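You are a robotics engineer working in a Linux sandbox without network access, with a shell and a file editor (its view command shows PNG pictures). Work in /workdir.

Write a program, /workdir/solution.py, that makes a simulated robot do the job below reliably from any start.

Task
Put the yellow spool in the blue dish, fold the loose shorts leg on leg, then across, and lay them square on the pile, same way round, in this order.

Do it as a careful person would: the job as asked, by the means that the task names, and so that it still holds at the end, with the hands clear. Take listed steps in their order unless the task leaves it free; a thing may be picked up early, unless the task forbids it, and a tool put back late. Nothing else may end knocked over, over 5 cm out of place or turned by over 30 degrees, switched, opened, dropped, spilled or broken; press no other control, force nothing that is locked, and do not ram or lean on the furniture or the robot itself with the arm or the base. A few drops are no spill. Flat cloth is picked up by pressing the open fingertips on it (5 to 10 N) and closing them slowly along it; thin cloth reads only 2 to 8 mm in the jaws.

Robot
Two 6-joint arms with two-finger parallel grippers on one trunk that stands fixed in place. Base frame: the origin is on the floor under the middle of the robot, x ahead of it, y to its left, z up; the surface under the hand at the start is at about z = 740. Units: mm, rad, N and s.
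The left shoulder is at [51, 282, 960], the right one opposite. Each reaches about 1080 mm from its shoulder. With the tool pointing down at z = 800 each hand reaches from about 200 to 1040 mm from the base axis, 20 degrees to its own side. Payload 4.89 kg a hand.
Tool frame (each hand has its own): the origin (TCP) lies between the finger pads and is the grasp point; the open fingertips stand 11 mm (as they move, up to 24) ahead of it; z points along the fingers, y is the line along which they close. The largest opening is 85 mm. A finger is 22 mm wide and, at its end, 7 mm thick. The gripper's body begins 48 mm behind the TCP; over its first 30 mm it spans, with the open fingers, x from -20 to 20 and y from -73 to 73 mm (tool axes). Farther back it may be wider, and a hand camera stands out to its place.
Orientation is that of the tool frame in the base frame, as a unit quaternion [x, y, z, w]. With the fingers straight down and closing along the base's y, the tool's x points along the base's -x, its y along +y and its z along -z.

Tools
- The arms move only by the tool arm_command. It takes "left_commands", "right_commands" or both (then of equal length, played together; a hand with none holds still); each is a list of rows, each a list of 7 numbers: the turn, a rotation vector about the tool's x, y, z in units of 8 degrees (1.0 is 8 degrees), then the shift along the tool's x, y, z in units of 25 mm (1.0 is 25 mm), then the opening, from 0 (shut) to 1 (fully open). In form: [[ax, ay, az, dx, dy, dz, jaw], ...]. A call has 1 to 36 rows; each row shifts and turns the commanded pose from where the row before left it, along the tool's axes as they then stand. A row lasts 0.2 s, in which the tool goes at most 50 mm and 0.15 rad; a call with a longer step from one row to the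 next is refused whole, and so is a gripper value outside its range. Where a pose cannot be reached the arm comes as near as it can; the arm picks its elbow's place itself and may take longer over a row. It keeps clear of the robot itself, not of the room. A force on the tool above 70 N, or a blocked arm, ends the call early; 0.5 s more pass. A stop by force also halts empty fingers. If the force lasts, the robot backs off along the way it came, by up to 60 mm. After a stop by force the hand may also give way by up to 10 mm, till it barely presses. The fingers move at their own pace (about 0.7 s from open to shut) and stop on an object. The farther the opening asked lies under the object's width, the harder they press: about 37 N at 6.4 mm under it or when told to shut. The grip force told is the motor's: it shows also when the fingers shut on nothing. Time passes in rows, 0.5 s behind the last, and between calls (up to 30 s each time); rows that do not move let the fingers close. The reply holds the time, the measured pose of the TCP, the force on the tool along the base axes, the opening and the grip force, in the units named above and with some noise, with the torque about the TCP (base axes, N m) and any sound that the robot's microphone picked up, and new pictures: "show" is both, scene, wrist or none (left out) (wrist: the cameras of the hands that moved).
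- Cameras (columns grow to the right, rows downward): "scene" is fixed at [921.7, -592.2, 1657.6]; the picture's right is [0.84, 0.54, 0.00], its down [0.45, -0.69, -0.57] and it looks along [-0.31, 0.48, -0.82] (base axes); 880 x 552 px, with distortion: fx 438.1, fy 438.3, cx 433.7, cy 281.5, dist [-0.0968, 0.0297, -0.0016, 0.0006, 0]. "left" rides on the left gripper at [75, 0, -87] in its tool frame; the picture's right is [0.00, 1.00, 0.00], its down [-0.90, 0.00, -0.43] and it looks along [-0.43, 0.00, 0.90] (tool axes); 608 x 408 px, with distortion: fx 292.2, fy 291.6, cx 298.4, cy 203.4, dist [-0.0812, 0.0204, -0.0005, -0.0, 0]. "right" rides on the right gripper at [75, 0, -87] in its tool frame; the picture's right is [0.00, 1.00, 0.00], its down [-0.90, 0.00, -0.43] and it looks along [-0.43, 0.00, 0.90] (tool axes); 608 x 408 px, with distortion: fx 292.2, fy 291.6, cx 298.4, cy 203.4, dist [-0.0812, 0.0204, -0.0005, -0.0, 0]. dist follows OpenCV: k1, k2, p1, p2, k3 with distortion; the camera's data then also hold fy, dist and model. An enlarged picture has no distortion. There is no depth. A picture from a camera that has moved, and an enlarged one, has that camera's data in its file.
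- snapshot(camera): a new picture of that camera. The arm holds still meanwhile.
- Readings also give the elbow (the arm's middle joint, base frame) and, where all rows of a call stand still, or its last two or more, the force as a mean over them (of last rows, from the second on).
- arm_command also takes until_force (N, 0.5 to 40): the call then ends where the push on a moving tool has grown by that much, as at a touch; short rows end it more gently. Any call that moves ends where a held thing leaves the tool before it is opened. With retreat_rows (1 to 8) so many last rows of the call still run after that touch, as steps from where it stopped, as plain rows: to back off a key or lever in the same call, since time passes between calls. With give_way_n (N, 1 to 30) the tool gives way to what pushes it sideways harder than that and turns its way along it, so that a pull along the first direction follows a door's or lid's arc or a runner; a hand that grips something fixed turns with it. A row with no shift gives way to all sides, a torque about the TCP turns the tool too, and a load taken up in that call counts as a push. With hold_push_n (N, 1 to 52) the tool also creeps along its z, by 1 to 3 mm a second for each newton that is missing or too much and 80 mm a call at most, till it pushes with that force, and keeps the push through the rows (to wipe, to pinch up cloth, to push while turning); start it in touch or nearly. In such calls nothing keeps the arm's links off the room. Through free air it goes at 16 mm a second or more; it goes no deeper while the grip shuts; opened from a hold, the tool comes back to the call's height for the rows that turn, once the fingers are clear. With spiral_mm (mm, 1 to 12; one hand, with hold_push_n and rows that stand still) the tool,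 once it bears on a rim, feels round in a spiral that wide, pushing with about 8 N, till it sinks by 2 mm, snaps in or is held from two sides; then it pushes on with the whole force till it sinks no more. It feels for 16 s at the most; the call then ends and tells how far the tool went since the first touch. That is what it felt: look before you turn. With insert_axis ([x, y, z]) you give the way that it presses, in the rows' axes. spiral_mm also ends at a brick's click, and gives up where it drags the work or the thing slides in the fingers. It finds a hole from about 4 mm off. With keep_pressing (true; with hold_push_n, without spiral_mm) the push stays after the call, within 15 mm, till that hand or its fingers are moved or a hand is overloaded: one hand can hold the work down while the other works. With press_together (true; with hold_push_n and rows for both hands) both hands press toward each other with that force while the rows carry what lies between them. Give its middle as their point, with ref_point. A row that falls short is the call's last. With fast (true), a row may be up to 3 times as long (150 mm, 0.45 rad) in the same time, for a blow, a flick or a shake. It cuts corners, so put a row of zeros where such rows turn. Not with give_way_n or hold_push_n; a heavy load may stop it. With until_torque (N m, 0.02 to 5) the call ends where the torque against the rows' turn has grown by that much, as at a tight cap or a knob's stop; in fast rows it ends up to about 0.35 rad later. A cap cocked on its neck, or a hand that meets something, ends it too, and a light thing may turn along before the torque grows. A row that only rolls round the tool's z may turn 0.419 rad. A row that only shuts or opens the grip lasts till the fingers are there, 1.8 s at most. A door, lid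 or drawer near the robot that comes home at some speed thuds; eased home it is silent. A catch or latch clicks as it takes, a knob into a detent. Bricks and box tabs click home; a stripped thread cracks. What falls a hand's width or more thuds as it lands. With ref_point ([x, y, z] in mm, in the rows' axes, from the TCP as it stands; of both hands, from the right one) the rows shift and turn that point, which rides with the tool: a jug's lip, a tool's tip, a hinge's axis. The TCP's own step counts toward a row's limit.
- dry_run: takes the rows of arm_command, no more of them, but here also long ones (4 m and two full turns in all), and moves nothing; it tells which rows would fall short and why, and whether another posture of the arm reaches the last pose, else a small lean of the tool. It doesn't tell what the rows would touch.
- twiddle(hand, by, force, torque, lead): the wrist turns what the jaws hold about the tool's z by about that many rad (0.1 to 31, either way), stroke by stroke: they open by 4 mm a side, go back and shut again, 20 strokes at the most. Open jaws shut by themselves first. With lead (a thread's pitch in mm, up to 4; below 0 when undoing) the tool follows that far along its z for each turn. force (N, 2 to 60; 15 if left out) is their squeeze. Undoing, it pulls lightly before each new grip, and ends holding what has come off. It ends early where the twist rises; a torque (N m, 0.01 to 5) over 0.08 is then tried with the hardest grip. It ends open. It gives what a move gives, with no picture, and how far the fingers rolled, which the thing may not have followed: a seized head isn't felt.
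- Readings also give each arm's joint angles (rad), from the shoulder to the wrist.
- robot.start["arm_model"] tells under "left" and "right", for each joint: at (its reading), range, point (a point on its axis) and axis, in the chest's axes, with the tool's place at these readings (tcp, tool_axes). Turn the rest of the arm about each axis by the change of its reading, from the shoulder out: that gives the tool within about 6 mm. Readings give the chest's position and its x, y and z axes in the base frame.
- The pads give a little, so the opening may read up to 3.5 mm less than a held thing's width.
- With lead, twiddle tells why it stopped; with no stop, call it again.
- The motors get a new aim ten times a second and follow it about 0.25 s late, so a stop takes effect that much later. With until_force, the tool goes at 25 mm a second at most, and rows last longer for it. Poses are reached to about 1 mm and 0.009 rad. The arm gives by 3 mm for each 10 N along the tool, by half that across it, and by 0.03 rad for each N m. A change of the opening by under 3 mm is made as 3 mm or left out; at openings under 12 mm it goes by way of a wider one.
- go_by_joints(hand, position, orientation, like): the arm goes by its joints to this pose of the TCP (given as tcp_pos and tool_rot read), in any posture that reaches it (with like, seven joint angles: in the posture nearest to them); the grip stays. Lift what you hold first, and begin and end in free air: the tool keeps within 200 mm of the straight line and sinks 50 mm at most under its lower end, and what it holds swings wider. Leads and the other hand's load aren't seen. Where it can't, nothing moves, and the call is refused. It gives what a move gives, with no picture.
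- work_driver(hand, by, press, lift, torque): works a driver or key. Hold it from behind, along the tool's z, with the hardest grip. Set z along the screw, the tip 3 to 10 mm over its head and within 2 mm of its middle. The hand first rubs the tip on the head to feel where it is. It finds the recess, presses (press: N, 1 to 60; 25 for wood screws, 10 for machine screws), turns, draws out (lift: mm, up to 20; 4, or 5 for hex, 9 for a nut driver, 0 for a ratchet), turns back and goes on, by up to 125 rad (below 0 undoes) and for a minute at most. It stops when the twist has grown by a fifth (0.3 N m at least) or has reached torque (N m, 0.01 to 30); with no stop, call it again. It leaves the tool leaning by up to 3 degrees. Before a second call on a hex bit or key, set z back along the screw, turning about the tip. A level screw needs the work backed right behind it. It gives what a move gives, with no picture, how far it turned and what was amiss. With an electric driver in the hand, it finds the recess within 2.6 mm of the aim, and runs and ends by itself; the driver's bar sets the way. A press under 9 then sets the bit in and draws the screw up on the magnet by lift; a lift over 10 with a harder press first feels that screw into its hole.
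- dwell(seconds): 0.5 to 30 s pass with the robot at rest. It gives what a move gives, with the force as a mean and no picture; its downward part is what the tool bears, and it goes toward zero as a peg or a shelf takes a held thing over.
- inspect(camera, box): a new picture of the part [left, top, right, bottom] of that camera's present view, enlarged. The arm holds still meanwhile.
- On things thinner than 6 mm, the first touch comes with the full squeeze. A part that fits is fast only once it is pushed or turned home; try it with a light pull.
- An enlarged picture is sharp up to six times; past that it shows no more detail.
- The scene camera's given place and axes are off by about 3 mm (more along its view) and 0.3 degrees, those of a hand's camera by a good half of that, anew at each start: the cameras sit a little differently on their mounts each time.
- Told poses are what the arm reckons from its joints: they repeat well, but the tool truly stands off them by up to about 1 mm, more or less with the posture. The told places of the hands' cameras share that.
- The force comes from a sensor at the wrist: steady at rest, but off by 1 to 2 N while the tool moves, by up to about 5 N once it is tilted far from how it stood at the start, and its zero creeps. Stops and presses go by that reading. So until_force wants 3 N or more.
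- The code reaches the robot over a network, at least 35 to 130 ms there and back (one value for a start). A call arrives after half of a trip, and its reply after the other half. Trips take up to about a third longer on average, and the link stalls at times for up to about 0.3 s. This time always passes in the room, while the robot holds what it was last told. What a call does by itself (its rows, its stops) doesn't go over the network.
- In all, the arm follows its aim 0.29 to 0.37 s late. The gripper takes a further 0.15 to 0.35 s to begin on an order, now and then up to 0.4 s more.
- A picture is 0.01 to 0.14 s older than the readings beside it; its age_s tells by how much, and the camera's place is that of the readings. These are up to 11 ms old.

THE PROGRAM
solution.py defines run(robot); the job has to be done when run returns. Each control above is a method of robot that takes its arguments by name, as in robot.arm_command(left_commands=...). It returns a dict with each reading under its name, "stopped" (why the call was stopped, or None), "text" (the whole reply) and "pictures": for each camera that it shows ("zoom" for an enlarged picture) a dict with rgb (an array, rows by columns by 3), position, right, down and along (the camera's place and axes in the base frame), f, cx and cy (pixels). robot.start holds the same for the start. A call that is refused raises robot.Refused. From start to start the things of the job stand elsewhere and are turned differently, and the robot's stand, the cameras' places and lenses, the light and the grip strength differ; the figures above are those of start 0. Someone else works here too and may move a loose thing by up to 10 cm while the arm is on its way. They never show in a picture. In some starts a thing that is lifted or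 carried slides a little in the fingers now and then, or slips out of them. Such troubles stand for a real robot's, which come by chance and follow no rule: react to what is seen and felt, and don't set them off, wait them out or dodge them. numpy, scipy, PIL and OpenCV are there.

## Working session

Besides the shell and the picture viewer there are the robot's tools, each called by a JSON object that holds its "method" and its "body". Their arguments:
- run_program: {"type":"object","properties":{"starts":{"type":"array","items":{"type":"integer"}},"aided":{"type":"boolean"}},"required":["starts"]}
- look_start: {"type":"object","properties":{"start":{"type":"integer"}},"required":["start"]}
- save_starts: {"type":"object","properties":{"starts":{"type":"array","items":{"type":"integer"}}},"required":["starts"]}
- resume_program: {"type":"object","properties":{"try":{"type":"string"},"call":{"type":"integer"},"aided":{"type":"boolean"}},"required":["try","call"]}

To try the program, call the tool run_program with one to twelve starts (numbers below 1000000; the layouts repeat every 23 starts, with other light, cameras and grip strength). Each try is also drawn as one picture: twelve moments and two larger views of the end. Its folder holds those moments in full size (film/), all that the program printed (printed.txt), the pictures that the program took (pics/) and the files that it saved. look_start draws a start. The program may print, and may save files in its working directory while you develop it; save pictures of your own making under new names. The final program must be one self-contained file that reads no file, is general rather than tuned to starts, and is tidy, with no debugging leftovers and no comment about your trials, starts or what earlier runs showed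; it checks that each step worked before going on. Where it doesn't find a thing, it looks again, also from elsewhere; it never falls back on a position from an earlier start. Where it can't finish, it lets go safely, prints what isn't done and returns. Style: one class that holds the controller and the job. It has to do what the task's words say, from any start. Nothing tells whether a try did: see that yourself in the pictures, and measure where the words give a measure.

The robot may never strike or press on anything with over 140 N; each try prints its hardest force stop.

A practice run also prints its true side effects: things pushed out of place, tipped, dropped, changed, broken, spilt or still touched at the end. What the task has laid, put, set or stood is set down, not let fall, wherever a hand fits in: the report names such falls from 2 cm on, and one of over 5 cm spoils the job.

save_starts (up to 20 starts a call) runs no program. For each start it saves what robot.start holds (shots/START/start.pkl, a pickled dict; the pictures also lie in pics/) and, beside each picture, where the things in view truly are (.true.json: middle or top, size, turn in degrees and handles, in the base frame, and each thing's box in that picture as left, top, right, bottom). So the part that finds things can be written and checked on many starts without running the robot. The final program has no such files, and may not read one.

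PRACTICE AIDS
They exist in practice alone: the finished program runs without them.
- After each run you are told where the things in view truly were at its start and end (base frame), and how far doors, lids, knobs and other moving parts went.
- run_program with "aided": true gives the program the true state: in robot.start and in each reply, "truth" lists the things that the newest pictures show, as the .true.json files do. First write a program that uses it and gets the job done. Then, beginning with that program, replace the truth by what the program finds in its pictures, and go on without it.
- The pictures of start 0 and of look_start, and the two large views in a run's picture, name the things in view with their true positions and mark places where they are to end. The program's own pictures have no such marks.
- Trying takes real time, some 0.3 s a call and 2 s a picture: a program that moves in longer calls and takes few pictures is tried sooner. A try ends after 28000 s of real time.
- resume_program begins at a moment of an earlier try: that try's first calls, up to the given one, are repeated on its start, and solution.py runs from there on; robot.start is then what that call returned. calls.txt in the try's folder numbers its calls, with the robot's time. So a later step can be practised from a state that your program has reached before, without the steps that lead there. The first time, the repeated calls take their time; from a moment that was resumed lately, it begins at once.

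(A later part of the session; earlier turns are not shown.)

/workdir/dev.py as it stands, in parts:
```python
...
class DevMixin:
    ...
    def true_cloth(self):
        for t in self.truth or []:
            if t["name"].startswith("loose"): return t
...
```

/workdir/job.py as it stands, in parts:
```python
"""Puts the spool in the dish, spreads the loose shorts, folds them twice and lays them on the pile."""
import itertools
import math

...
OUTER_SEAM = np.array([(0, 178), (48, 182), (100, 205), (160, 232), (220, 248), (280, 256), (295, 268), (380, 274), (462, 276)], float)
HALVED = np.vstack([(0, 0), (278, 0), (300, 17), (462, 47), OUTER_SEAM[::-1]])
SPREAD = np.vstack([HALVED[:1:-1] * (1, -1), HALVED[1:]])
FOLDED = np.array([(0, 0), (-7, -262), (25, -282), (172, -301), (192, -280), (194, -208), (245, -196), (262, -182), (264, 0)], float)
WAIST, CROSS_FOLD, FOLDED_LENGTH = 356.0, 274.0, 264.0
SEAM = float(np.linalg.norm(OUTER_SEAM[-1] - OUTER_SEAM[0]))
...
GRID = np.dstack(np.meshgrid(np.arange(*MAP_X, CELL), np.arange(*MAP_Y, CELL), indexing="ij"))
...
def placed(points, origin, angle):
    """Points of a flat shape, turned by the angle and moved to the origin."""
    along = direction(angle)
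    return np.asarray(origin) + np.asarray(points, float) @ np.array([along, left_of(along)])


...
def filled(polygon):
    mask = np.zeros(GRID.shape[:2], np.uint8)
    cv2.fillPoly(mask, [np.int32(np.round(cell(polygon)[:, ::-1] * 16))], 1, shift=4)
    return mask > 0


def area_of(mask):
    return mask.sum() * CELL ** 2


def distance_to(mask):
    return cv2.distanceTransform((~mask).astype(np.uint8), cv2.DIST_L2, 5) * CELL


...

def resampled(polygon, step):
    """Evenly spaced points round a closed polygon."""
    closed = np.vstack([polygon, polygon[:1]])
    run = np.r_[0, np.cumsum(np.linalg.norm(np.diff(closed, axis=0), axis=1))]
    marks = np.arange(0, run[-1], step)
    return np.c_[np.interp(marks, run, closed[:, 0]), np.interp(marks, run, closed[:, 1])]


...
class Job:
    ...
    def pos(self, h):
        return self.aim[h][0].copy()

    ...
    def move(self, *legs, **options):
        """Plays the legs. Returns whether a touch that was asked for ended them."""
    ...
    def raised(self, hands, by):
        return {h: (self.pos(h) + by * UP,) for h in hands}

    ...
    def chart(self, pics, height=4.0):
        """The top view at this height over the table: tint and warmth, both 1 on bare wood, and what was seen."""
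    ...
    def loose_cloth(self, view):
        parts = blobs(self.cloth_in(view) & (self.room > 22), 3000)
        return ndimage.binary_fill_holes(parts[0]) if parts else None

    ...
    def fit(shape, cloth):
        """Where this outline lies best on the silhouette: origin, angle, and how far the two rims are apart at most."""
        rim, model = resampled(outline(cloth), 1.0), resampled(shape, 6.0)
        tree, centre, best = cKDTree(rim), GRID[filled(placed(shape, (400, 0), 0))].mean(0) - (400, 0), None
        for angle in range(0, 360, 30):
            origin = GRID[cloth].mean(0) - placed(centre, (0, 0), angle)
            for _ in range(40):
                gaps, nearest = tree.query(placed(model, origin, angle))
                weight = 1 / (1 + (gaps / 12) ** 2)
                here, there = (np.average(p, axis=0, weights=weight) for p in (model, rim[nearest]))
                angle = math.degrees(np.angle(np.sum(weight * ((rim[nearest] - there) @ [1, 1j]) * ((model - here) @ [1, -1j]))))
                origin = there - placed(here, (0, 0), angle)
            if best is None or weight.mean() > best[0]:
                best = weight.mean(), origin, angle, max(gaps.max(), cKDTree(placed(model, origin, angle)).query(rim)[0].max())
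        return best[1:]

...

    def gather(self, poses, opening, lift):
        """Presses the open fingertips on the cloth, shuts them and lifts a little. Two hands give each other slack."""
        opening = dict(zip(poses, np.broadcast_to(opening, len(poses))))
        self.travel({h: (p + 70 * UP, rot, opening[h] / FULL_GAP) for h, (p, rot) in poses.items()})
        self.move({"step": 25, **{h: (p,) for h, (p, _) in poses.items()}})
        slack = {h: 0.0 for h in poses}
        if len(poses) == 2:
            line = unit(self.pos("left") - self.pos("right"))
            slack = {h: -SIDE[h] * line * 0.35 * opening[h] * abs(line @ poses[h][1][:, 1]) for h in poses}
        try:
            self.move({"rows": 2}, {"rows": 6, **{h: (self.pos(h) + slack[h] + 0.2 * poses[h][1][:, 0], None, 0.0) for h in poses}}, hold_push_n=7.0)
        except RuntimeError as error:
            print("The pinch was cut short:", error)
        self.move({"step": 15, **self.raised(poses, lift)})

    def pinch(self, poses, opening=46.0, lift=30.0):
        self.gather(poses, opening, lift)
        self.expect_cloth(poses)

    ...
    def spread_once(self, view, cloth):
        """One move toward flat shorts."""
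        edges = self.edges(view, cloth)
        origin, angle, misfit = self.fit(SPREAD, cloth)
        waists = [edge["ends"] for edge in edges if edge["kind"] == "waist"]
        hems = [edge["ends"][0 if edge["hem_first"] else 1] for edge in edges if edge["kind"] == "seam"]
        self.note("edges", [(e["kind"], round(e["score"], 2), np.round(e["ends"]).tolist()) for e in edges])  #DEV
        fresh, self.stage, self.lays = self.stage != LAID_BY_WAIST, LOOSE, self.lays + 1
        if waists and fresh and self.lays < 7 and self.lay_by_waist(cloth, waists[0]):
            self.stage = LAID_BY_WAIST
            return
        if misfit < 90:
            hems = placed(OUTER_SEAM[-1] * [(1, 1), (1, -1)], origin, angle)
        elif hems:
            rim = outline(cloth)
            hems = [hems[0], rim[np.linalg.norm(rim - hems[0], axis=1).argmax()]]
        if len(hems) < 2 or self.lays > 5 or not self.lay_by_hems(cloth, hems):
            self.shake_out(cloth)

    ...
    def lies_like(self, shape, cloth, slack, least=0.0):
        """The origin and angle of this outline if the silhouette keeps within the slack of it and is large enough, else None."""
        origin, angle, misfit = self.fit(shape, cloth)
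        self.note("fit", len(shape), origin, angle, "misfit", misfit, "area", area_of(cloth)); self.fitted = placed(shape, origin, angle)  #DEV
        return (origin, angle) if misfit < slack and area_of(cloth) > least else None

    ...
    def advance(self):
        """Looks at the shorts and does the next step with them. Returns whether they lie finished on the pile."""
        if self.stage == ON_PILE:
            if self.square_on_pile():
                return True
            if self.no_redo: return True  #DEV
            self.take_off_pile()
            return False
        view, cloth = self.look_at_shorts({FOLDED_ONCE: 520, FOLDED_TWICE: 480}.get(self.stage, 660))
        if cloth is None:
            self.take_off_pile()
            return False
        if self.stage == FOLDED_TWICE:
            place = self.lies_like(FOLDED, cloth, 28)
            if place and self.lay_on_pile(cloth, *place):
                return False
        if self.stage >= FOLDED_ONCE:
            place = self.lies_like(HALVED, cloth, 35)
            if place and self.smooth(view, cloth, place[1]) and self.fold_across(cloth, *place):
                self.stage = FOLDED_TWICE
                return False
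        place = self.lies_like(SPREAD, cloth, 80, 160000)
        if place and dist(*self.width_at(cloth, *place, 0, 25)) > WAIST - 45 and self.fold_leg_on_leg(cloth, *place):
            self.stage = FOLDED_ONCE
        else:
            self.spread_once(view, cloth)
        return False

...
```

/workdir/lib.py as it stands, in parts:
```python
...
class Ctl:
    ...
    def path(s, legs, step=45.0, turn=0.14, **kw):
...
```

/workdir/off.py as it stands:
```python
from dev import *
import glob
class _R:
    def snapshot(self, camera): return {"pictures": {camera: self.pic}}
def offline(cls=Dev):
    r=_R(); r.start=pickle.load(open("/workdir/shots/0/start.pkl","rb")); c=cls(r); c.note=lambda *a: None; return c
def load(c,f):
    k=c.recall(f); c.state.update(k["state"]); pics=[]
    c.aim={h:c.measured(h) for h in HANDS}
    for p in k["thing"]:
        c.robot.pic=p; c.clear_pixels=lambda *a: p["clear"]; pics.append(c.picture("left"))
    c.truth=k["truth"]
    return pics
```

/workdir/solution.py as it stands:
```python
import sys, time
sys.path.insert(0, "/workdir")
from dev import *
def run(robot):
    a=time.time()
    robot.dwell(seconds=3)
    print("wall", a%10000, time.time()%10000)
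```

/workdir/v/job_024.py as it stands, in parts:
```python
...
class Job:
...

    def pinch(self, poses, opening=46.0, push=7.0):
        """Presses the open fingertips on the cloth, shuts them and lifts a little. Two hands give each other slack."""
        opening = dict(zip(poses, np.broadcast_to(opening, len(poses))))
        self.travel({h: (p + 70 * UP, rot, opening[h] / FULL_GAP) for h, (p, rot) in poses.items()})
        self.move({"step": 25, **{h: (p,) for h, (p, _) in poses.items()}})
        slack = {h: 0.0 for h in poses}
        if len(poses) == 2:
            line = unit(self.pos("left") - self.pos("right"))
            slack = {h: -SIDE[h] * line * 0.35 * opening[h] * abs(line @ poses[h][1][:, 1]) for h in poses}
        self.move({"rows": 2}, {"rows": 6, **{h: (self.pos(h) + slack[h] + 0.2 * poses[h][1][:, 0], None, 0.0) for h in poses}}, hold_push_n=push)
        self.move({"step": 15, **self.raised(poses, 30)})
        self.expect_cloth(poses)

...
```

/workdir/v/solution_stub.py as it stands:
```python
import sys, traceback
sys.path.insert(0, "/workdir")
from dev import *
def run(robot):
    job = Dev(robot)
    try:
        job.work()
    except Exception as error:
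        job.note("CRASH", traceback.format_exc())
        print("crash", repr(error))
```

```bash
cd /workdir && cp v/solution_stub.py solution.py; for d in runs/025_start{48,49,51,55,66,68} runs/024_start*; do echo $d; awk '/flaps|fit 13/{f=1} f&&/\] fold /{n=9; print substr($0,1,230); f=0} n>0&&/cmd/{n--; if(n<7&&n>1) print substr($0,1,170)}' $d/log.txt; done | cut -c1-200 | head -120
```

```text
runs/025_start48
[ 1763  226.9] fold [519.   0.] 0 32 {'left': (array([531.,  89., 766.]), -73, 0), 'right': (array([585., -88., 766.]), -253, 0)}
[ 1869  238.1]  cmd 8 {'hold_push_n': 7.0} L[530, 90, 769] g7.3 F[0.7, -0.7, 5.7] R[585, -88, 768] g8.8 F[-0.7, 0.3, 7.0] miss 3  
[ 1888  239.2]  cmd 2  L[530, 91, 796] g7.3 F[0.9, -1.0, -1.2] R[584, -88, 795] g8.4 F[-0.3, 0.7, -0.3] miss 4  
[ 1927  241.4]  cmd 8 {'fast': True} L[850, 95, 1056] g6.8 F[-0.6, -0.6, -1.3] R[849, -92, 1056] g8.4 F[-0.1, 0.2, -0.7] miss 5  
[ 1983  244.8]  cmd 13  L[519, 94, 773] g6.8 F[-0.9, -1.1, 1.0] R[519, -94, 772] g8.4 F[0.8, 1.2, 1.4] miss 2  
[ 2000  246.7]  cmd 4  L[501, 94, 847] g26.8 F[-2.0, -1.6, -1.3] R[500, -93, 846] g26.4 F[0.3, 0.9, -0.3] miss 3  
runs/025_start49
[ 1742  225.5] fold [521.   0.] 0 32 {'left': (array([539.,  81., 766.]), -73, 0), 'right': (array([593., -92., 766.]), -253, 0)}
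[ 1833  236.0]  cmd 8 {'hold_push_n': 7.0} L[538, 81, 771] g6.8 F[-0.3, -0.5, 7.5] R[593, -92, 770] g7.6 F[-0.5, 0.4, 7.0] miss 5  
[ 1847  237.1]  cmd 2  L[538, 81, 798] g6.4 F[0.1, -0.1, -0.8] R[592, -92, 797] g7.2 F[0.8, 0.8, -0.3] miss 3  
[ 1892  239.4]  cmd 8 {'fast': True} L[851, 90, 1057] g6.4 F[-0.1, 0.0, -1.2] R[852, -90, 1057] g7.2 F[0.1, 0.6, -1.3] miss 3  
[ 1962  242.9]  cmd 13  L[520, 91, 774] g6.4 F[0.9, 0.2, 2.5] R[521, -91, 773] g7.2 F[1.2, 1.2, 1.1] miss 1  
[ 1983  244.8]  cmd 4  L[502, 91, 846] g25.2 F[-0.3, -0.1, -0.8] R[502, -91, 847] g25.2 F[0.8, 0.4, -0.4] miss 3  
runs/025_start51
[ 1406  184.9] fold [571. 125.] -70 32 {'left': (array([809., 105., 766.]), 1, 0), 'right': (array([400.,  97., 766.]), 1, 0)}
[ 1513  199.1]  cmd 8 {'hold_push_n': 7.0} L[809, 108, 768] g5.0 F[-1.3, 0.3, 6.6] R[400, 96, 766] g3.6 F[-0.1, -1.0, 6.7] miss 4  
[ 1525  200.2]  cmd 2  L[808, 108, 795] g4.3 F[-0.6, 0.3, 0.0] R[399, 95, 792] g3.6 F[0.4, 1.1, -1.1] miss 4  
[ 1547  202.5]  cmd 8 {'fast': True} L[868, -91, 1032] g4.3 F[-2.8, -0.6, -2.3] R[482, -232, 1030] g3.6 F[1.8, 1.4, -1.6] miss 5  
[ 1583  205.6]  cmd 12  L[763, 195, 771] g4.3 F[-1.3, -0.9, -1.9] R[378, 55, 770] g3.3 F[-0.4, -1.8, 0.3] miss 4  
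[ 1599  207.5]  cmd 4  L[757, 213, 846] g22.4 F[-1.4, 0.2, -2.9] R[372, 73, 846] g22.4 F[0.0, -1.3, -0.2] miss 4  
[ 1611  213.3] fold [521.   0.] 0 32 {'left': (array([533.,  83., 766.]), -72, 0), 'right': (array([586., -86., 766.]), -252, 0)}
[ 1689  224.0]  cmd 8 {'hold_push_n': 7.0} L[535, 82, 769] g7.6 F[0.6, -1.0, 7.6] R[586, -86, 770] g8.2 F[-1.3, -0.7, 9.6] miss 4  
[ 1703  225.1]  cmd 2  L[533, 83, 796] g7.3 F[-0.1, -0.4, 0.1] R[586, -86, 797] g5.9 F[0.1, 0.8, -0.8] miss 4  
[ 1735  227.3]  cmd 8 {'fast': True} L[850, 87, 1056] g7.3 F[-1.2, -0.6, -1.6] R[851, -88, 1055] g5.9 F[0.3, -0.3, -1.0] miss 5  
[ 1793  230.8]  cmd 13  L[520, 89, 774] g7.3 F[1.1, -1.5, 2.8] R[520, -89, 772] g5.9 F[-0.3, -1.3, 2.4] miss 3  
[ 1826  233.5]  cmd 4  L[502, 89, 846] g25.1 F[0.1, -0.2, -0.7] R[502, -90, 846] g24.8 F[-0.7, -1.4, -0.4] miss 4  
runs/025_start55
[ 1970  253.5] fold [644. 250.] -60 32 {'left': (array([846.,  90., 766.]), -1, 0), 'right': (array([446.,  96., 768.]), -1, 13)}
[ 2099  271.8]  cmd 8 {'hold_push_n': 7.0} L[845, 93, 767] g6.3 F[1.5, -0.7, 7.0] R[446, 95, 768] g4.0 F[-0.5, -0.9, 7.9] miss 3  
[ 2109  272.9]  cmd 2  L[845, 93, 793] g6.3 F[0.2, 0.8, -0.1] R[445, 95, 795] g3.6 F[0.4, 0.2, -0.3] miss 4  
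[ 2133  275.2]  cmd 8 {'fast': True} L[970, 86, 1031] g6.3 F[-1.8, -0.2, -0.3] R[623, -113, 1033] g3.6 F[0.4, 0.2, -1.1] miss 4  
[ 2173  278.4]  cmd 12  L[820, 353, 771] g6.3 F[-0.6, -0.9, -0.2] R[468, 149, 772] g4.0 F[1.3, -1.1, 1.6] miss 4  
[ 2191  280.5]  cmd 4  L[811, 368, 845] g24.4 F[-0.9, -0.3, 0.4] R[459, 165, 847] g23.9 F[1.0, -0.6, -0.8] miss 4  
[ 2204  287.0] fold [519.   0.] 0 32 {'left': (array([611., 218., 766.]), -64, 0), 'right': (array([692.,  49., 766.]), -244, 0)}
[ 2361  302.7]  cmd 8 {'hold_push_n': 7.0} L[611, 219, 770] g7.6 F[0.1, -0.5, 7.3] R[692, 50, 768] g10.1 F[-0.8, 0.3, 7.1] miss 4  
[ 2378  303.8]  cmd 2  L[611, 219, 797] g7.1 F[-0.2, -1.3, -0.7] R[692, 50, 795] g10.1 F[-0.6, -0.5, 0.1] miss 3  
[ 2411  306.3]  cmd 8 {'fast': True} L[849, 95, 1056] g6.7 F[-0.9, -0.8, -2.2] R[850, -93, 1056] g7.1 F[0.1, -0.2, -0.6] miss 4  
[ 2460  309.8]  cmd 13  L[519, 94, 774] g6.7 F[1.4, 0.3, 6.8] R[519, -94, 773] g7.1 F[1.5, -1.7, 0.4] miss 2  
[ 2498  313.0]  cmd 4  L[500, 94, 846] g24.8 F[-0.6, 0.5, 1.1] R[500, -94, 847] g25.2 F[0.9, -2.5, -0.9] miss 3  
runs/025_start66
[ 1365  186.6] fold [519.   0.] 0 32 {'left': (array([565., 140., 766.]), -68, 0), 'right': (array([635., -32., 766.]), -248, 0)}
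[ 1439  196.7]  cmd 8 {'hold_push_n': 7.0} L[565, 139, 769] g10.8 F[-0.9, -1.5, 7.8] R[635, -32, 769] g11.5 F[0.3, 1.0, 5.7] miss 4  
[ 1455  197.8]  cmd 2  L[565, 139, 796] g10.1 F[0.5, 0.0, -0.6] R[634, -32, 797] g11.2 F[-0.4, 0.5, -0.7] miss 4  
[ 1487  200.9]  cmd 8 {'fast': True} L[849, 92, 1056] g9.4 F[0.2, 0.7, -2.6] R[849, -93, 1057] g10.8 F[-0.9, -0.5, -0.1] miss 4  
[ 1530  205.2]  cmd 13  L[519, 93, 772] g9.1 F[-0.1, 0.8, -1.3] R[518, -94, 772] g10.8 F[-1.6, -0.4, 0.7] miss 3  
[ 1543  207.2]  cmd 4  L[500, 93, 846] g29.0 F[-0.3, 0.8, -2.6] R[500, -94, 847] g28.7 F[-1.2, -0.3, 0.5] miss 3  
[ 2528  336.6] fold [594. 175.] -65 32 {'left': (array([800., 104., 766.]), 0, 0), 'right': (array([391., 100., 766.]), 0, 0)}
[ 2667  350.9]  cmd 8 {'hold_push_n': 7.0} L[800, 106, 769] g7.3 F[0.2, -1.1, 6.7] R[390, 100, 768] g7.3 F[0.8, -0.7, 7.2] miss 4  
[ 2685  352.0]  cmd 2  L[800, 107, 794] g6.3 F[-0.5, 0.6, -1.5] R[390, 100, 795] g4.9 F[-0.2, -0.3, 0.4] miss 5  
runs/025_start68
[ 2110  273.8] fold [594. 175.] -65 32 {'left': (array([803.,  96., 766.]), 0, 0), 'right': (array([402.,  88., 766.]), 0, 0)}
[ 2215  287.7]  cmd 8 {'hold_push_n': 7.0} L[803, 96, 768] g7.2 F[-1.1, -0.3, 7.6] R[403, 88, 766] g3.6 F[0.7, 0.4, 8.0] miss 2  
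[ 2233  288.8]  cmd 2  L[802, 96, 795] g7.2 F[-0.1, -0.4, 0.9] R[402, 88, 792] g3.6 F[0.2, -0.2, -0.9] miss 4  
[ 2263  291.0]  cmd 8 {'fast': True} L[904, -18, 1032] g5.2 F[-2.5, 1.0, 0.2] R[541, -185, 1032] g3.6 F[0.1, 0.2, -1.4] miss 4  
[ 2304  294.3]  cmd 12  L[776, 260, 772] g5.2 F[0.5, 1.5, 3.0] R[411, 90, 771] g3.6 F[2.1, -1.8, 1.9] miss 4  
[ 2319  296.1]  cmd 4  L[769, 277, 847] g22.8 F[0.7, 2.9, 1.8] R[404, 107, 846] g22.8 F[0.8, -0.4, -0.3] miss 3  
[ 2331  302.4] fold [519.   0.] 0 32 {'left': (array([562., 135., 766.]), -70, 0), 'right': (array([621., -29., 766.]), -250, 0)}
[ 2413  312.3]  cmd 8 {'hold_push_n': 7.0} L[563, 136, 770] g7.2 F[2.4, -1.8, 6.7] R[620, -28, 769] g9.6 F[0.4, 0.2, 7.1] miss 4  
[ 2431  313.3]  cmd 2  L[562, 136, 798] g7.2 F[0.6, -0.6, 0.3] R[619, -29, 796] g9.2 F[-0.8, -0.3, -0.7] miss 3  
[ 2467  315.7]  cmd 8 {'fast': True} L[849, 85, 1055] g6.8 F[-0.4, 0.4, -1.0] R[848, -89, 1057] g8.8 F[0.2, -0.6, -0.8] miss 5  
[ 2518  319.0]  cmd 13  L[518, 87, 775] g7.2 F[-1.0, -0.8, 5.6] R[518, -88, 772] g9.2 F[1.6, 0.3, 0.4] miss 3  
[ 2552  322.0]  cmd 4  L[499, 87, 847] g27.1 F[-2.0, 0.2, -0.3] R[499, -88, 846] g27.1 F[0.7, -0.3, 0.0] miss 3  
runs/024_start25
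runs/024_start26
runs/024_start28
runs/024_start30
[  995  149.4] fold [671. 200.] -75 32 {'left': (array([853.,  92., 766.]), -3, 0), 'right': (array([571.,  94., 766.]), -3, 0)}
[ 1125  166.1]  cmd 8 {'hold_push_n': 7.0} L[851, 92, 767] g7.5 F[-1.5, 0.7, 6.5] R[573, 91, 766] g5.5 F[1.4, -0.6, 6.4] miss 3  
[ 1144  167.9]  cmd 2  L[852, 93, 794] g5.2 F[-0.6, 0.5, 0.0] R[573, 91, 793] g2.9 F[1.7, 0.6, 0.7] miss 4  
[ 1167  170.2]  cmd 8 {'fast': True} L[888, -74, 1048] g5.2 F[-4.1, -1.6, 1.5] R[620, -146, 1049] g2.9 F[4.6, 2.4, -0.6] miss 2  
[ 1212  174.2]  cmd 12  L[807, 236, 770] g5.2 F[-0.7, 0.4, 4.0] R[535, 163, 772] g2.9 F[2.5, -1.1, 1.8] miss 4  
[ 1225  176.3]  cmd 5  L[801, 257, 849] g23.2 F[0.5, -0.2, 1.9] R[530, 184, 850] g23.5 F[2.3, -0.4, 0.2] miss 5  
runs/024_start32
[ 1772  252.3] fold [669. 225.] -75 32 {'left': (array([854.,  91., 766.]), -2, 0), 'right': (array([553., 100., 766.]), -2, 0)}
[ 1887  268.4]  cmd 8 {'hold_push_n': 7.0} L[855, 95, 768] g6.9 F[-1.3, 1.1, 6.3] R[552, 96, 767] g4.0 F[1.1, 0.8, 6.4] miss 4  
[ 1903  270.3]  cmd 2  L[855, 95, 794] g4.3 F[-0.1, 0.8, -0.9] R[552, 97, 794] g3.6 F[0.3, -0.2, -0.4] miss 4  
[ 1923  272.7]  cmd 8 {'fast': True} L[898, -46, 1048] g4.3 F[-3.4, 0.3, -1.4] R[607, -122, 1048] g3.6 F[2.1, 0.3, -1.9] miss 3  
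[ 1959  276.1]  cmd 12  L[815, 264, 772] g4.3 F[0.0, 1.5, -0.8] R[523, 187, 771] g4.0 F[0.8, -0.6, 1.0] miss 4  
[ 1973  278.4]  cmd 5  L[809, 284, 850] g22.4 F[1.0, 1.8, -1.4] R[518, 207, 850] g22.1 F[-0.5, 1.1, 0.5] miss 4  
[ 1983  283.7] fold [519.   0.] 0 32 {'left': (array([587., 170., 766.]), -78, 0), 'right': (array([626., -17., 766.]), -258, 0)}
[ 2066  294.6]  cmd 8 {'hold_push_n': 7.0} L[587, 170, 769] g9.6 F[-1.3, 0.2, 6.7] R[625, -17, 769] g5.3 F[-0.8, 0.6, 6.6] miss 3  
[ 2079  295.8]  cmd 2  L[586, 170, 796] g9.6 F[-0.5, 0.2, -0.5] R[625, -17, 797] g5.3 F[-0.2, 0.3, -0.9] miss 4  
[ 2102  298.4]  cmd 8 {'fast': True} L[850, 96, 1055] g9.2 F[-0.8, 0.6, -1.5] R[850, -96, 1057] g5.3 F[-0.5, -0.5, -0.9] miss 5  
[ 2141  301.9]  cmd 13  L[519, 95, 774] g9.2 F[-1.2, 0.6, 4.0] R[519, -96, 774] g5.0 F[-0.1, 0.8, 4.3] miss 1  
[ 2163  305.0]  cmd 5  L[498, 96, 850] g27.1 F[-1.5, 0.8, -1.4] R[498, -97, 850] g26.7 F[-0.7, -0.2, -0.4] miss 3  
runs/024_start33
[ 1304  188.6] fold [525.   0.] 0 32 {'left': (array([529.,  95., 766.]), -79, 0), 'right': (array([564., -87., 766.]), -259, 0)}
[ 1360  198.2]  cmd 8 {'hold_push_n': 7.0} L[529, 95, 770] g7.1 F[0.2, -1.2, 5.9] R[565, -88, 775] g10.5 F[0.6, -0.4, 9.0] miss 9  
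[ 1375  199.3]  cmd 2  L[529, 96, 796] g6.8 F[-0.1, -1.2, -0.3] R[563, -88, 801] g8.2 F[0.1, 0.9, -1.1] miss 4  
[ 1415  202.4]  cmd 8 {'fast': True} L[854, 93, 1058] g6.8 F[-0.8, -0.7, -0.6] R[855, -92, 1055] g8.2 F[-0.4, 0.5, -1.2] miss 5  
[ 1464  205.8]  cmd 13  L[523, 93, 775] g6.8 F[-2.2, -1.1, 5.6] R[524, -93, 775] g7.5 F[0.9, 0.8, 8.1] miss 2  
[ 1497  209.2]  cmd 5  L[503, 93, 851] g25.8 F[-2.5, -0.5, 0.6] R[503, -93, 850] g25.5 F[-1.9, 0.1, -0.4] miss 3  
[ 2403  340.0] fold [625. 150.] -75 32 {'left': (array([811., 115., 766.]), -2, 0), 'right': (array([526., 127., 766.]), -2, 0)}
[ 2462  351.0]  cmd 8 {'hold_push_n': 7.0} L[809, 118, 769] g7.5 F[0.8, -1.1, 7.2] R[524, 126, 767] g3.1 F[0.7, 1.4, 6.5] miss 4  
[ 2472  352.1]  cmd 2  L[809, 118, 796] g7.5 F[-0.6, -0.4, -0.6] R[524, 125, 794] g3.1 F[0.8, 0.6, -0.8] miss 4  
[ 2489  354.4]  cmd 8 {'fast': True} L[847, -123, 1048] g7.5 F[-4.3, -1.1, -0.8] R[570, -196, 1048] g3.1 F[2.8, 1.2, -1.8] miss 3  
[ 2520  357.8]  cmd 12  L[763, 187, 772] g7.5 F[-0.1, 0.0, 0.1] R[487, 112, 771] g3.1 F[0.5, -0.4, 1.6] miss 3  
[ 2530  360.1]  cmd 5  L[758, 208, 850] g25.5 F[-0.4, 0.3, -0.4] R[482, 133, 850] g25.2 F[0.1, -0.1, 0.0] miss 3  
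[ 2540  365.7] fold [525.   0.] 0 32 {'left': (array([532.,  94., 766.]), -75, 0), 'right': (array([581., -92., 766.]), -255, 0)}
[ 2601  375.2]  cmd 8 {'hold_push_n': 7.0} L[533, 93, 771] g9.9 F[1.4, -1.5, 7.8] R[580, -91, 769] g7.5 F[-0.6, 1.8, 6.9] miss 5  
[ 2615  376.3]  cmd 2  L[533, 94, 798] g8.8 F[0.4, -2.6, -0.6] R[580, -91, 796] g7.1 F[-0.8, 3.2, -0.4] miss 4  
[ 2649  379.4]  cmd 8 {'fast': True} L[855, 96, 1055] g8.2 F[-0.6, -1.6, -0.9] R[855, -96, 1057] g7.1 F[-0.6, 1.1, -1.5] miss 5  
[ 2692  382.8]  cmd 13  L[523, 97, 773] g8.5 F[-0.9, -3.7, 3.6] R[524, -97, 774] g7.5 F[1.2, 4.1, 4.1] miss 2  
[ 2712  385.9]  cmd 5  L[502, 97, 850] g25.8 F[-2.2, -0.6, 0.5] R[504, -97, 850] g26.5 F[-1.0, 1.0, 0.4] miss 4  
runs/024_start34
[ 1134  168.3] fold [523.   0.] 0 32 {'left': (array([524., 108., 766.]), -75, 0), 'right': (array([577., -91., 766.]), -255, 0)}
[ 1209  178.3]  cmd 8 {'hold_push_n': 7.0} L[524, 106, 770] g6.7 F[0.5, -1.7, 6.5] R[579, -91, 772] g4.3 F[0.7, 1.6, 10.2] miss 6  
[ 1223  179.5]  cmd 2  L[523, 106, 796] g6.7 F[0.7, -1.3, -0.5] R[576, -92, 798] g3.6 F[-0.3, 0.3, -0.7] miss 5  
[ 1257  182.2]  cmd 8 {'fast': True} L[852, 100, 1056] g6.7 F[0.1, -0.3, -2.0] R[851, -102, 1055] g3.6 F[-0.6, -0.6, -1.1] miss 6  
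[ 1304  185.7]  cmd 13  L[522, 103, 774] g6.7 F[0.4, -2.4, 4.1] R[521, -105, 772] g3.6 F[-0.1, 0.2, 3.8] miss 3  
[ 1333  189.9]  cmd 5  L[501, 104, 850] g24.7 F[-0.3, -1.0, -0.1] R[500, -103, 849] g24.5 F[-0.8, -1.1, -0.7] miss 5  
runs/024_start37
[ 1789  247.6] fold [523.   0.] 0 32 {'left': (array([526., 121., 766.]), -69, 0), 'right': (array([598., -71., 766.]), -249, 0)}
[ 1874  258.1]  cmd 8 {'hold_push_n': 7.0} L[526, 121, 770] g7.6 F[1.2, 0.6, 7.0] R[599, -71, 774] g9.1 F[0.7, 0.1, 9.8] miss 8  
[ 1896  260.0]  cmd 2  L[525, 122, 797] g7.6 F[0.9, -1.9, -0.3] R[597, -72, 800] g7.6 F[-1.5, 1.4, -0.3] miss 4  
[ 1924  262.3]  cmd 8 {'fast': True} L[852, 102, 1054] g7.2 F[-0.4, -0.4, -1.1] R[853, -103, 1055] g7.2 F[-0.9, 0.2, -1.6] miss 6  
[ 1972  265.7]  cmd 13  L[521, 104, 774] g7.2 F[0.9, -2.7, 5.7] R[521, -102, 776] g7.6 F[2.3, 1.6, 6.5] miss 2  
[ 2002  268.8]  cmd 5  L[500, 104, 850] g25.3 F[-0.6, -1.0, 1.1] R[500, -102, 850] g25.6 F[-0.8, -0.3, -0.3] miss 4  
runs/024_start40
```

```bash
cd /workdir && cat zoom.py; ls runs/025_start{55,66,68}/p_*; python3 - <<'E'
import cv2,glob,numpy as np
rows=[]
for s,n in ((55,25),(66,19),(68,25),(49,21),(48,21),(51,21)):
    im=cv2.imread(glob.glob(f"runs/025_start{s}/p_{n}_hung*")[0]); rows.append(cv2.resize((np.clip(im[130:430,380:720]/200.,0,1)**.6*255).astype(np.uint8),None,fx=1.8,fy=1.8,interpolation=cv2.INTER_CUBIC))
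cv2.imwrite("v/a.jpg",np.vstack([np.hstack(rows[:3]),np.hstack(rows[3:])]))
E
python3 zoom.py v/s.jpg 330 440 runs/025_start55/k_2[36]* runs/025_start66/k_{17,20}* runs/025_start68/k_2[36]* runs/025_start49/k_{19,22}*
```

```text
import sys; sys.path.insert(0,"/workdir")
from off import *
c=offline(); ims=[]; out,half,px=sys.argv[1],float(sys.argv[2]),int(sys.argv[3])
for f in sys.argv[4:]:
    f,*ctr=f.split("@"); pics=load(c,glob.glob(f)[0]); mid=np.array([float(x) for x in ctr[0].split(",")]) if ctr else np.r_[c.shorts_at,746]
    g=np.linspace(half,-half,px); P=np.dstack([*np.meshgrid(mid[0]+g,mid[1]+g,indexing="ij"),np.full((px,px),mid[2])])
    im=np.zeros((px,px,3),np.float32); best=np.full((px,px),np.inf)
    for p in pics:
        u,v,d=(a.astype(np.float32) for a in project(p,P)); cost=np.hypot(1.5*np.linalg.norm(P[...,:2]-p["position"][:2],axis=2),p["position"][2]-740)
        use=(cv2.remap(p["clear"].astype(np.uint8),u,v,0)>0)&(cost<best); wood=np.median((p["rgb"]/np.maximum(p["tint"],1e-3)).reshape(-1,3),axis=0)
        im[use]=(cv2.remap(p["rgb"].astype(np.float32),u,v,cv2.INTER_CUBIC)/wood)[use]; best[use]=cost[use]
    im=np.ascontiguousarray((np.clip(im*[1.0,.92,.8],0,1)**0.7*255).astype(np.uint8)[...,::-1]); t=c.true_cloth()
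    if t and "own_corners" in t:
        for q,col in zip(t["own_corners"]+[t["neck"]],[(0,0,255),(0,128,255),(255,255,0),(255,0,0),(255,0,255)]):
            o=(half-(np.array(q[:2])-mid[:2]))/(2*half)*px; cv2.circle(im,(int(o[1]),int(o[0])),3,col,-1); cv2.putText(im,str(int(q[2]-740)),(int(o[1])+4,int(o[0])),0,0.45,col,1)
    cv2.putText(im,f[5:-4],(3,14),0,0.45,(255,0,0),1); ims.append(im)
n=max(1,1920//px); ims+=[np.zeros_like(ims[0])]*(-len(ims)%min(n,len(ims)))
cv2.imwrite(out,np.vstack([np.hstack(ims[i:i+n]) for i in range(0,len(ims),n)]))
runs/025_start55/p_22_hung_scene.jpg
runs/025_start55/p_25_hung_scene.jpg
runs/025_start66/p_16_hung_scene.jpg
runs/025_start66/p_19_hung_scene.jpg
runs/025_start68/p_22_hung_scene.jpg
runs/025_start68/p_25_hung_scene.jpg
```

View /workdir/v/a.jpg

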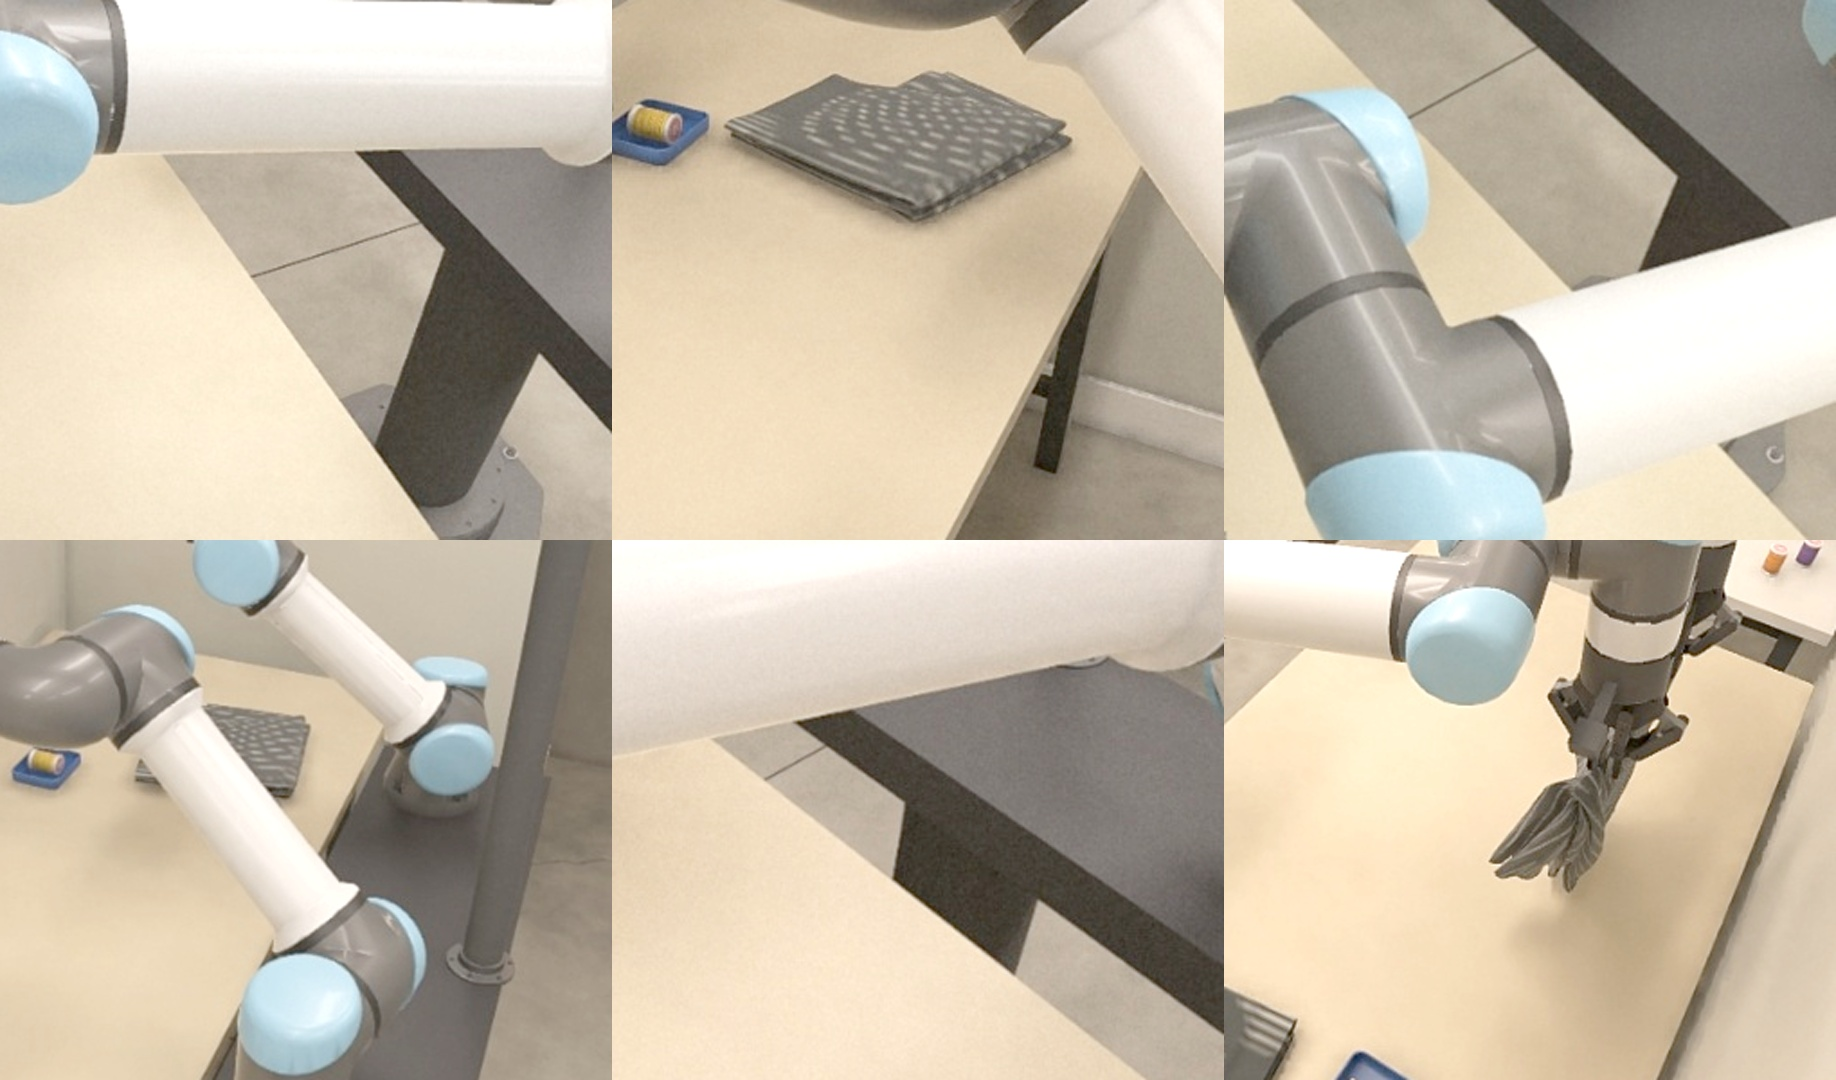

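View /workdir/v/s.jpg

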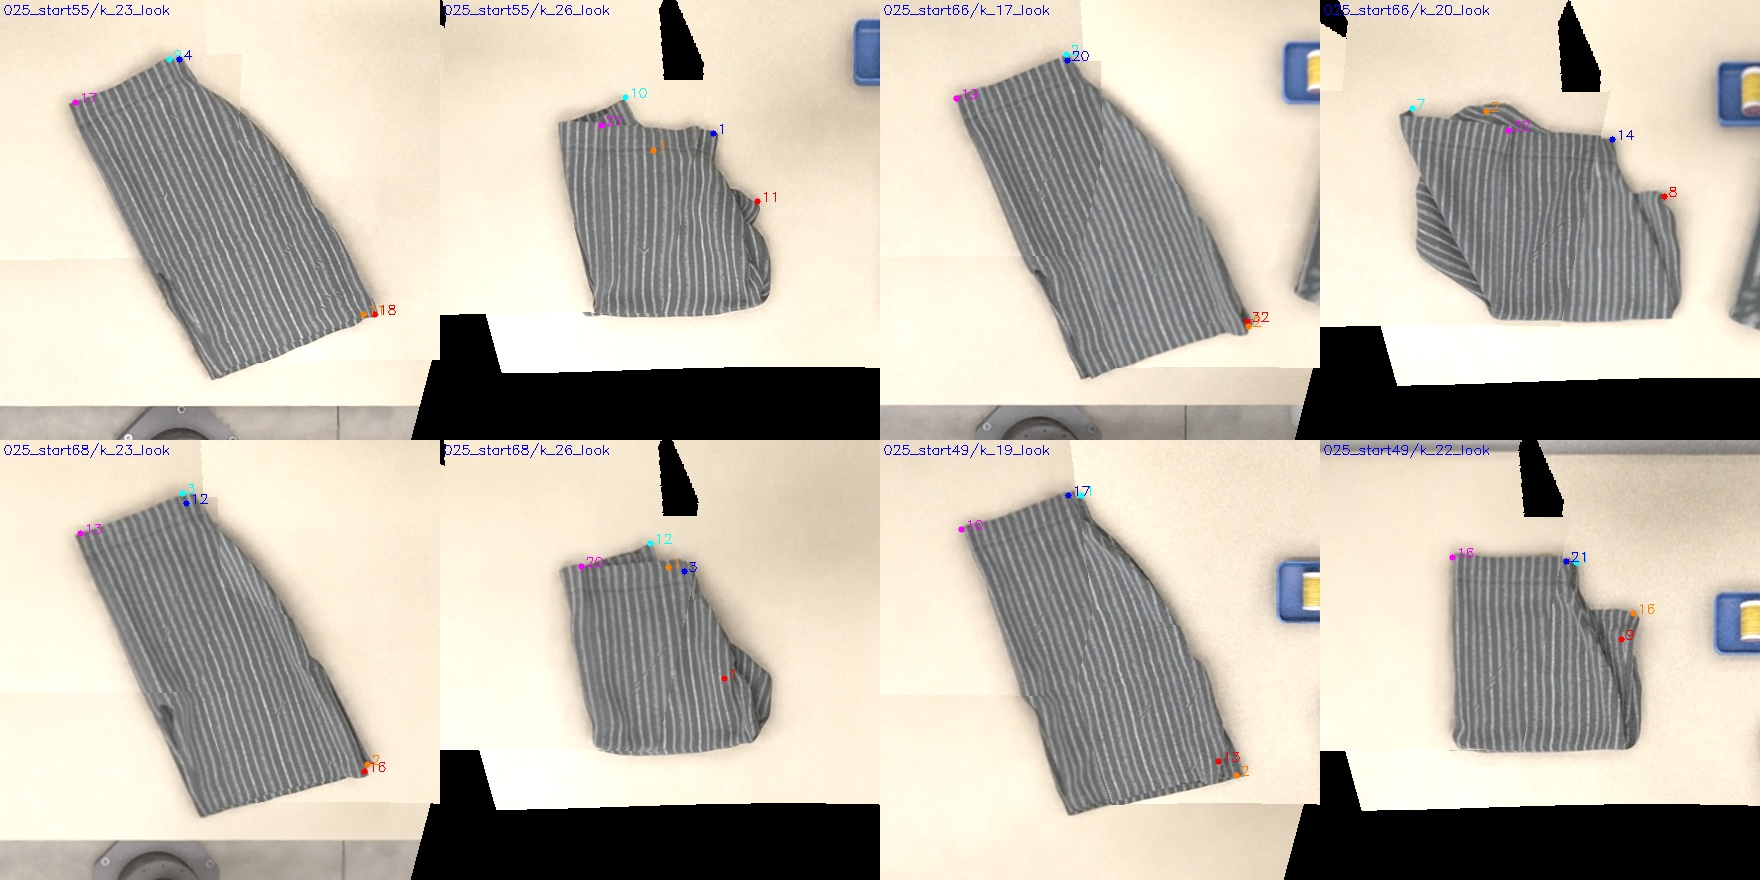

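```bash
cd /workdir && python3 - <<'E'
import re
s=open("job.py").read()
def rep(a,b,n=1):
    global s
    assert s.count(a)>=1,(a[:60],s.count(a))
    s=s.replace(a,b) if n==0 else s.replace(a,b,n)
rep('''HALVED = np.vstack([(0, 0), (278, 0), (300, 17), (462, 47), OUTER_SEAM[::-1]])
SPREAD = np.vstack([HALVED[:1:-1] * (1, -1), HALVED[1:]])''','''SPREAD = np.vstack([OUTER_SEAM[::-1], OUTER_SEAM * (1, -1)])
HALVED = np.vstack([(0, -2), (278, 0), (300, 10), (458, 13), (478, 275), OUTER_SEAM[-2::-1]])''')
rep("WAIST, CROSS_FOLD, FOLDED_LENGTH = 356.0, 274.0, 264.0","""# The folded pair's corners and the headings in which they point.
CORNERS = np.array([(0, -4), (0, -268), (182, -288), (264, -182), (266, -4)], float)
CORNER_HEADINGS = (135, -135, -50, -40, 45)
WAIST, CROSS_FOLD, FOLDED_LENGTH = 356.0, 266.0, 264.0""")
rep('''            if best is None or weight.mean() > best[0]:
                best = weight.mean(), origin, angle, max(gaps.max(), cKDTree(placed(model, origin, angle)).query(rim)[0].max())
        return best[1:]''','''            misfit = max(gaps.max(), cKDTree(placed(model, origin, angle)).query(rim)[0].max())
            found.append((misfit / 150 - weight.mean(), origin, angle, misfit))
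        return min(found, key=lambda fit: fit[0])[1:]''')
rep("tree, centre, best = cKDTree(rim), GRID[filled(placed(shape, (400, 0), 0))].mean(0) - (400, 0), None","tree, centre, found = cKDTree(rim), GRID[filled(placed(shape, (400, 0), 0))].mean(0) - (400, 0), []")
rep('''            self.move({"rows": 2}, {"rows": 6, **{h: (self.pos(h) + slack[h] + 0.2 * poses[h][1][:, 0], None, 0.0) for h in poses}}, hold_push_n=7.0)
        except RuntimeError as error:
            print("The pinch was cut short:", error)
        self.move({"step": 15, **self.raised(poses, lift)})
''','''            self.move({"rows": 2}, {"rows": max(6, int(max(opening.values()) / 10)),
                                    **{h: (self.pos(h) + slack[h] + 0.2 * poses[h][1][:, 0], None, 0.0) for h in poses}}, hold_push_n=push)
        except RuntimeError as error:
            print("The pinch was cut short:", error)
        with contextlib.suppress(RuntimeError):
            self.move({"step": 15, **self.raised(poses, lift)})
''')
rep("def gather(self, poses, opening, lift):","def gather(self, poses, opening, lift, push=7.0):")
rep('''    def pinch(self, poses, opening=46.0, lift=30.0):
        self.gather(poses, opening, lift)''','''    def pinch(self, poses, opening=46.0, push=7.0):
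        self.gather(poses, opening, 30, push)''')
rep("import itertools\n","import contextlib\nimport itertools\n")
rep("origin, angle, misfit = self.fit(SPREAD, cloth)","origin, angle, misfit = self.fit(SPREAD, without_slit(cloth))")
rep("place = self.lies_like(SPREAD, cloth, 80, 160000)","place = self.lies_like(SPREAD, without_slit(cloth), 70, 175000)")
rep('''def resampled(''','''def without_slit(mask):
    """The silhouette with the gap between the legs filled."""
    return distance_to(distance_to(mask) > 90) > 90


def resampled(''')
open("job.py","w").write(s)
E
cat > v/f.py <<'E'
import sys,re; sys.path.insert(0,"/workdir")
from off import *
c=offline()
for d in sorted(glob.glob("runs/025_start*")):
    log=open(d+"/log.txt").read()
    out=[]
    for f in sorted(glob.glob(d+"/k_*_look.pkl")):
        view=c.chart(load(c,f)); cloth=c.loose_cloth(view); a=area_of(cloth); t=c.true_cloth(); k=f.split("k_")[1][:2]
        if a>150000:
            m=without_slit(cloth); o,an,mf=c.fit(SPREAD,m); out.append(f"{k}:S{mf:.0f}/{a/1e3:.0f}/{area_of(m)/1e3:.0f}/{an:.0f}/o{t['lies_open'] if t else 0}")
        elif 105000<a<125000: o,an,mf=c.fit(HALVED,cloth); out.append(f"{k}:H{mf:.0f}/{an:.0f}")
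        elif 60000<a<85000: o,an,mf=c.fit(FOLDED,cloth); out.append(f"{k}:F{mf:.0f}/{an:.0f}")
    print(d[5:]," ".join(out),flush=True)
E
python3 v/f.py
```

```text
025_start48 12:S144/170/171/179/o0.71 14:S48/199/211/-180/o0.82 16:S64/201/205/179/o0.82 19:H12/-163 22:F20/2
025_start49 10:S159/163/164/156/o0.68 12:S150/174/175/159/o0.73 14:S24/211/223/-179/o0.87 16:S29/215/218/-180/o0.88 19:H10/-162 22:F25/1
025_start51 12:S160/172/174/178/o0.72 14:S20/219/228/-179/o0.92 16:S20/219/220/-180/o0.91 19:H11/-162 22:F28/-1
025_start53 08:S162/176/177/179/o0.73 10:S19/210/221/177/o0.87 12:S32/211/213/179/o0.87 15:H14/-159 17:S150/167/171/178/o0.69
025_start55 10:S143/171/172/-178/o0.71 12:S42/199/210/180/o0.83 14:S62/200/203/-179/o0.83 16:S138/175/177/165/o0.73 18:S53/193/205/178/o0.81 20:S84/193/194/179/o0.8 23:H10/-154 26:F54/4
025_start56 12:S149/178/180/179/o0.75 14:S27/221/231/-179/o0.91 16:S19/221/223/180/o0.91 20:S162/169/170/177/o0.7 22:S45/200/211/-179/o0.83 24:S73/200/202/-177/o0.83
025_start57 12:S159/172/172/-179/o0.72 14:S37/222/232/180/o0.93 16:S18/218/221/178/o0.91 24:S153/174/175/-180/o0.74 26:S58/195/206/180/o0.83
025_start60 12:S141/175/176/177/o0.72 14:S48/218/230/180/o0.9 16:S69/216/219/179/o0.89 18:S132/180/181/-179/o0.74 20:S23/217/229/-180/o0.9 22:S20/217/221/180/o0.89 24:S45/215/215/-179/o0.88
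025_start63 10:S138/161/162/-177/o0.68 12:S32/219/228/177/o0.92 14:S13/219/220/176/o0.92 24:S144/171/172/174/o0.72 26:S19/212/222/178/o0.9
025_start64 12:S176/158/159/177/o0.67
025_start66 10:S149/186/187/179/o0.77 12:S42/196/208/-178/o0.82 14:S67/198/200/-180/o0.81 17:H12/-158 26:S115/161/162/178/o0.67 28:S45/198/208/-180/o0.83 30:S73/198/199/178/o0.82
025_start68 08:S158/176/177/-177/o0.73 10:S147/170/171/-180/o0.7 12:S126/185/189/-77/o0.77 16:S150/171/172/180/o0.7 18:S28/204/215/179/o0.85 20:S39/206/208/180/o0.85 23:H10/-159 26:F49/124
```

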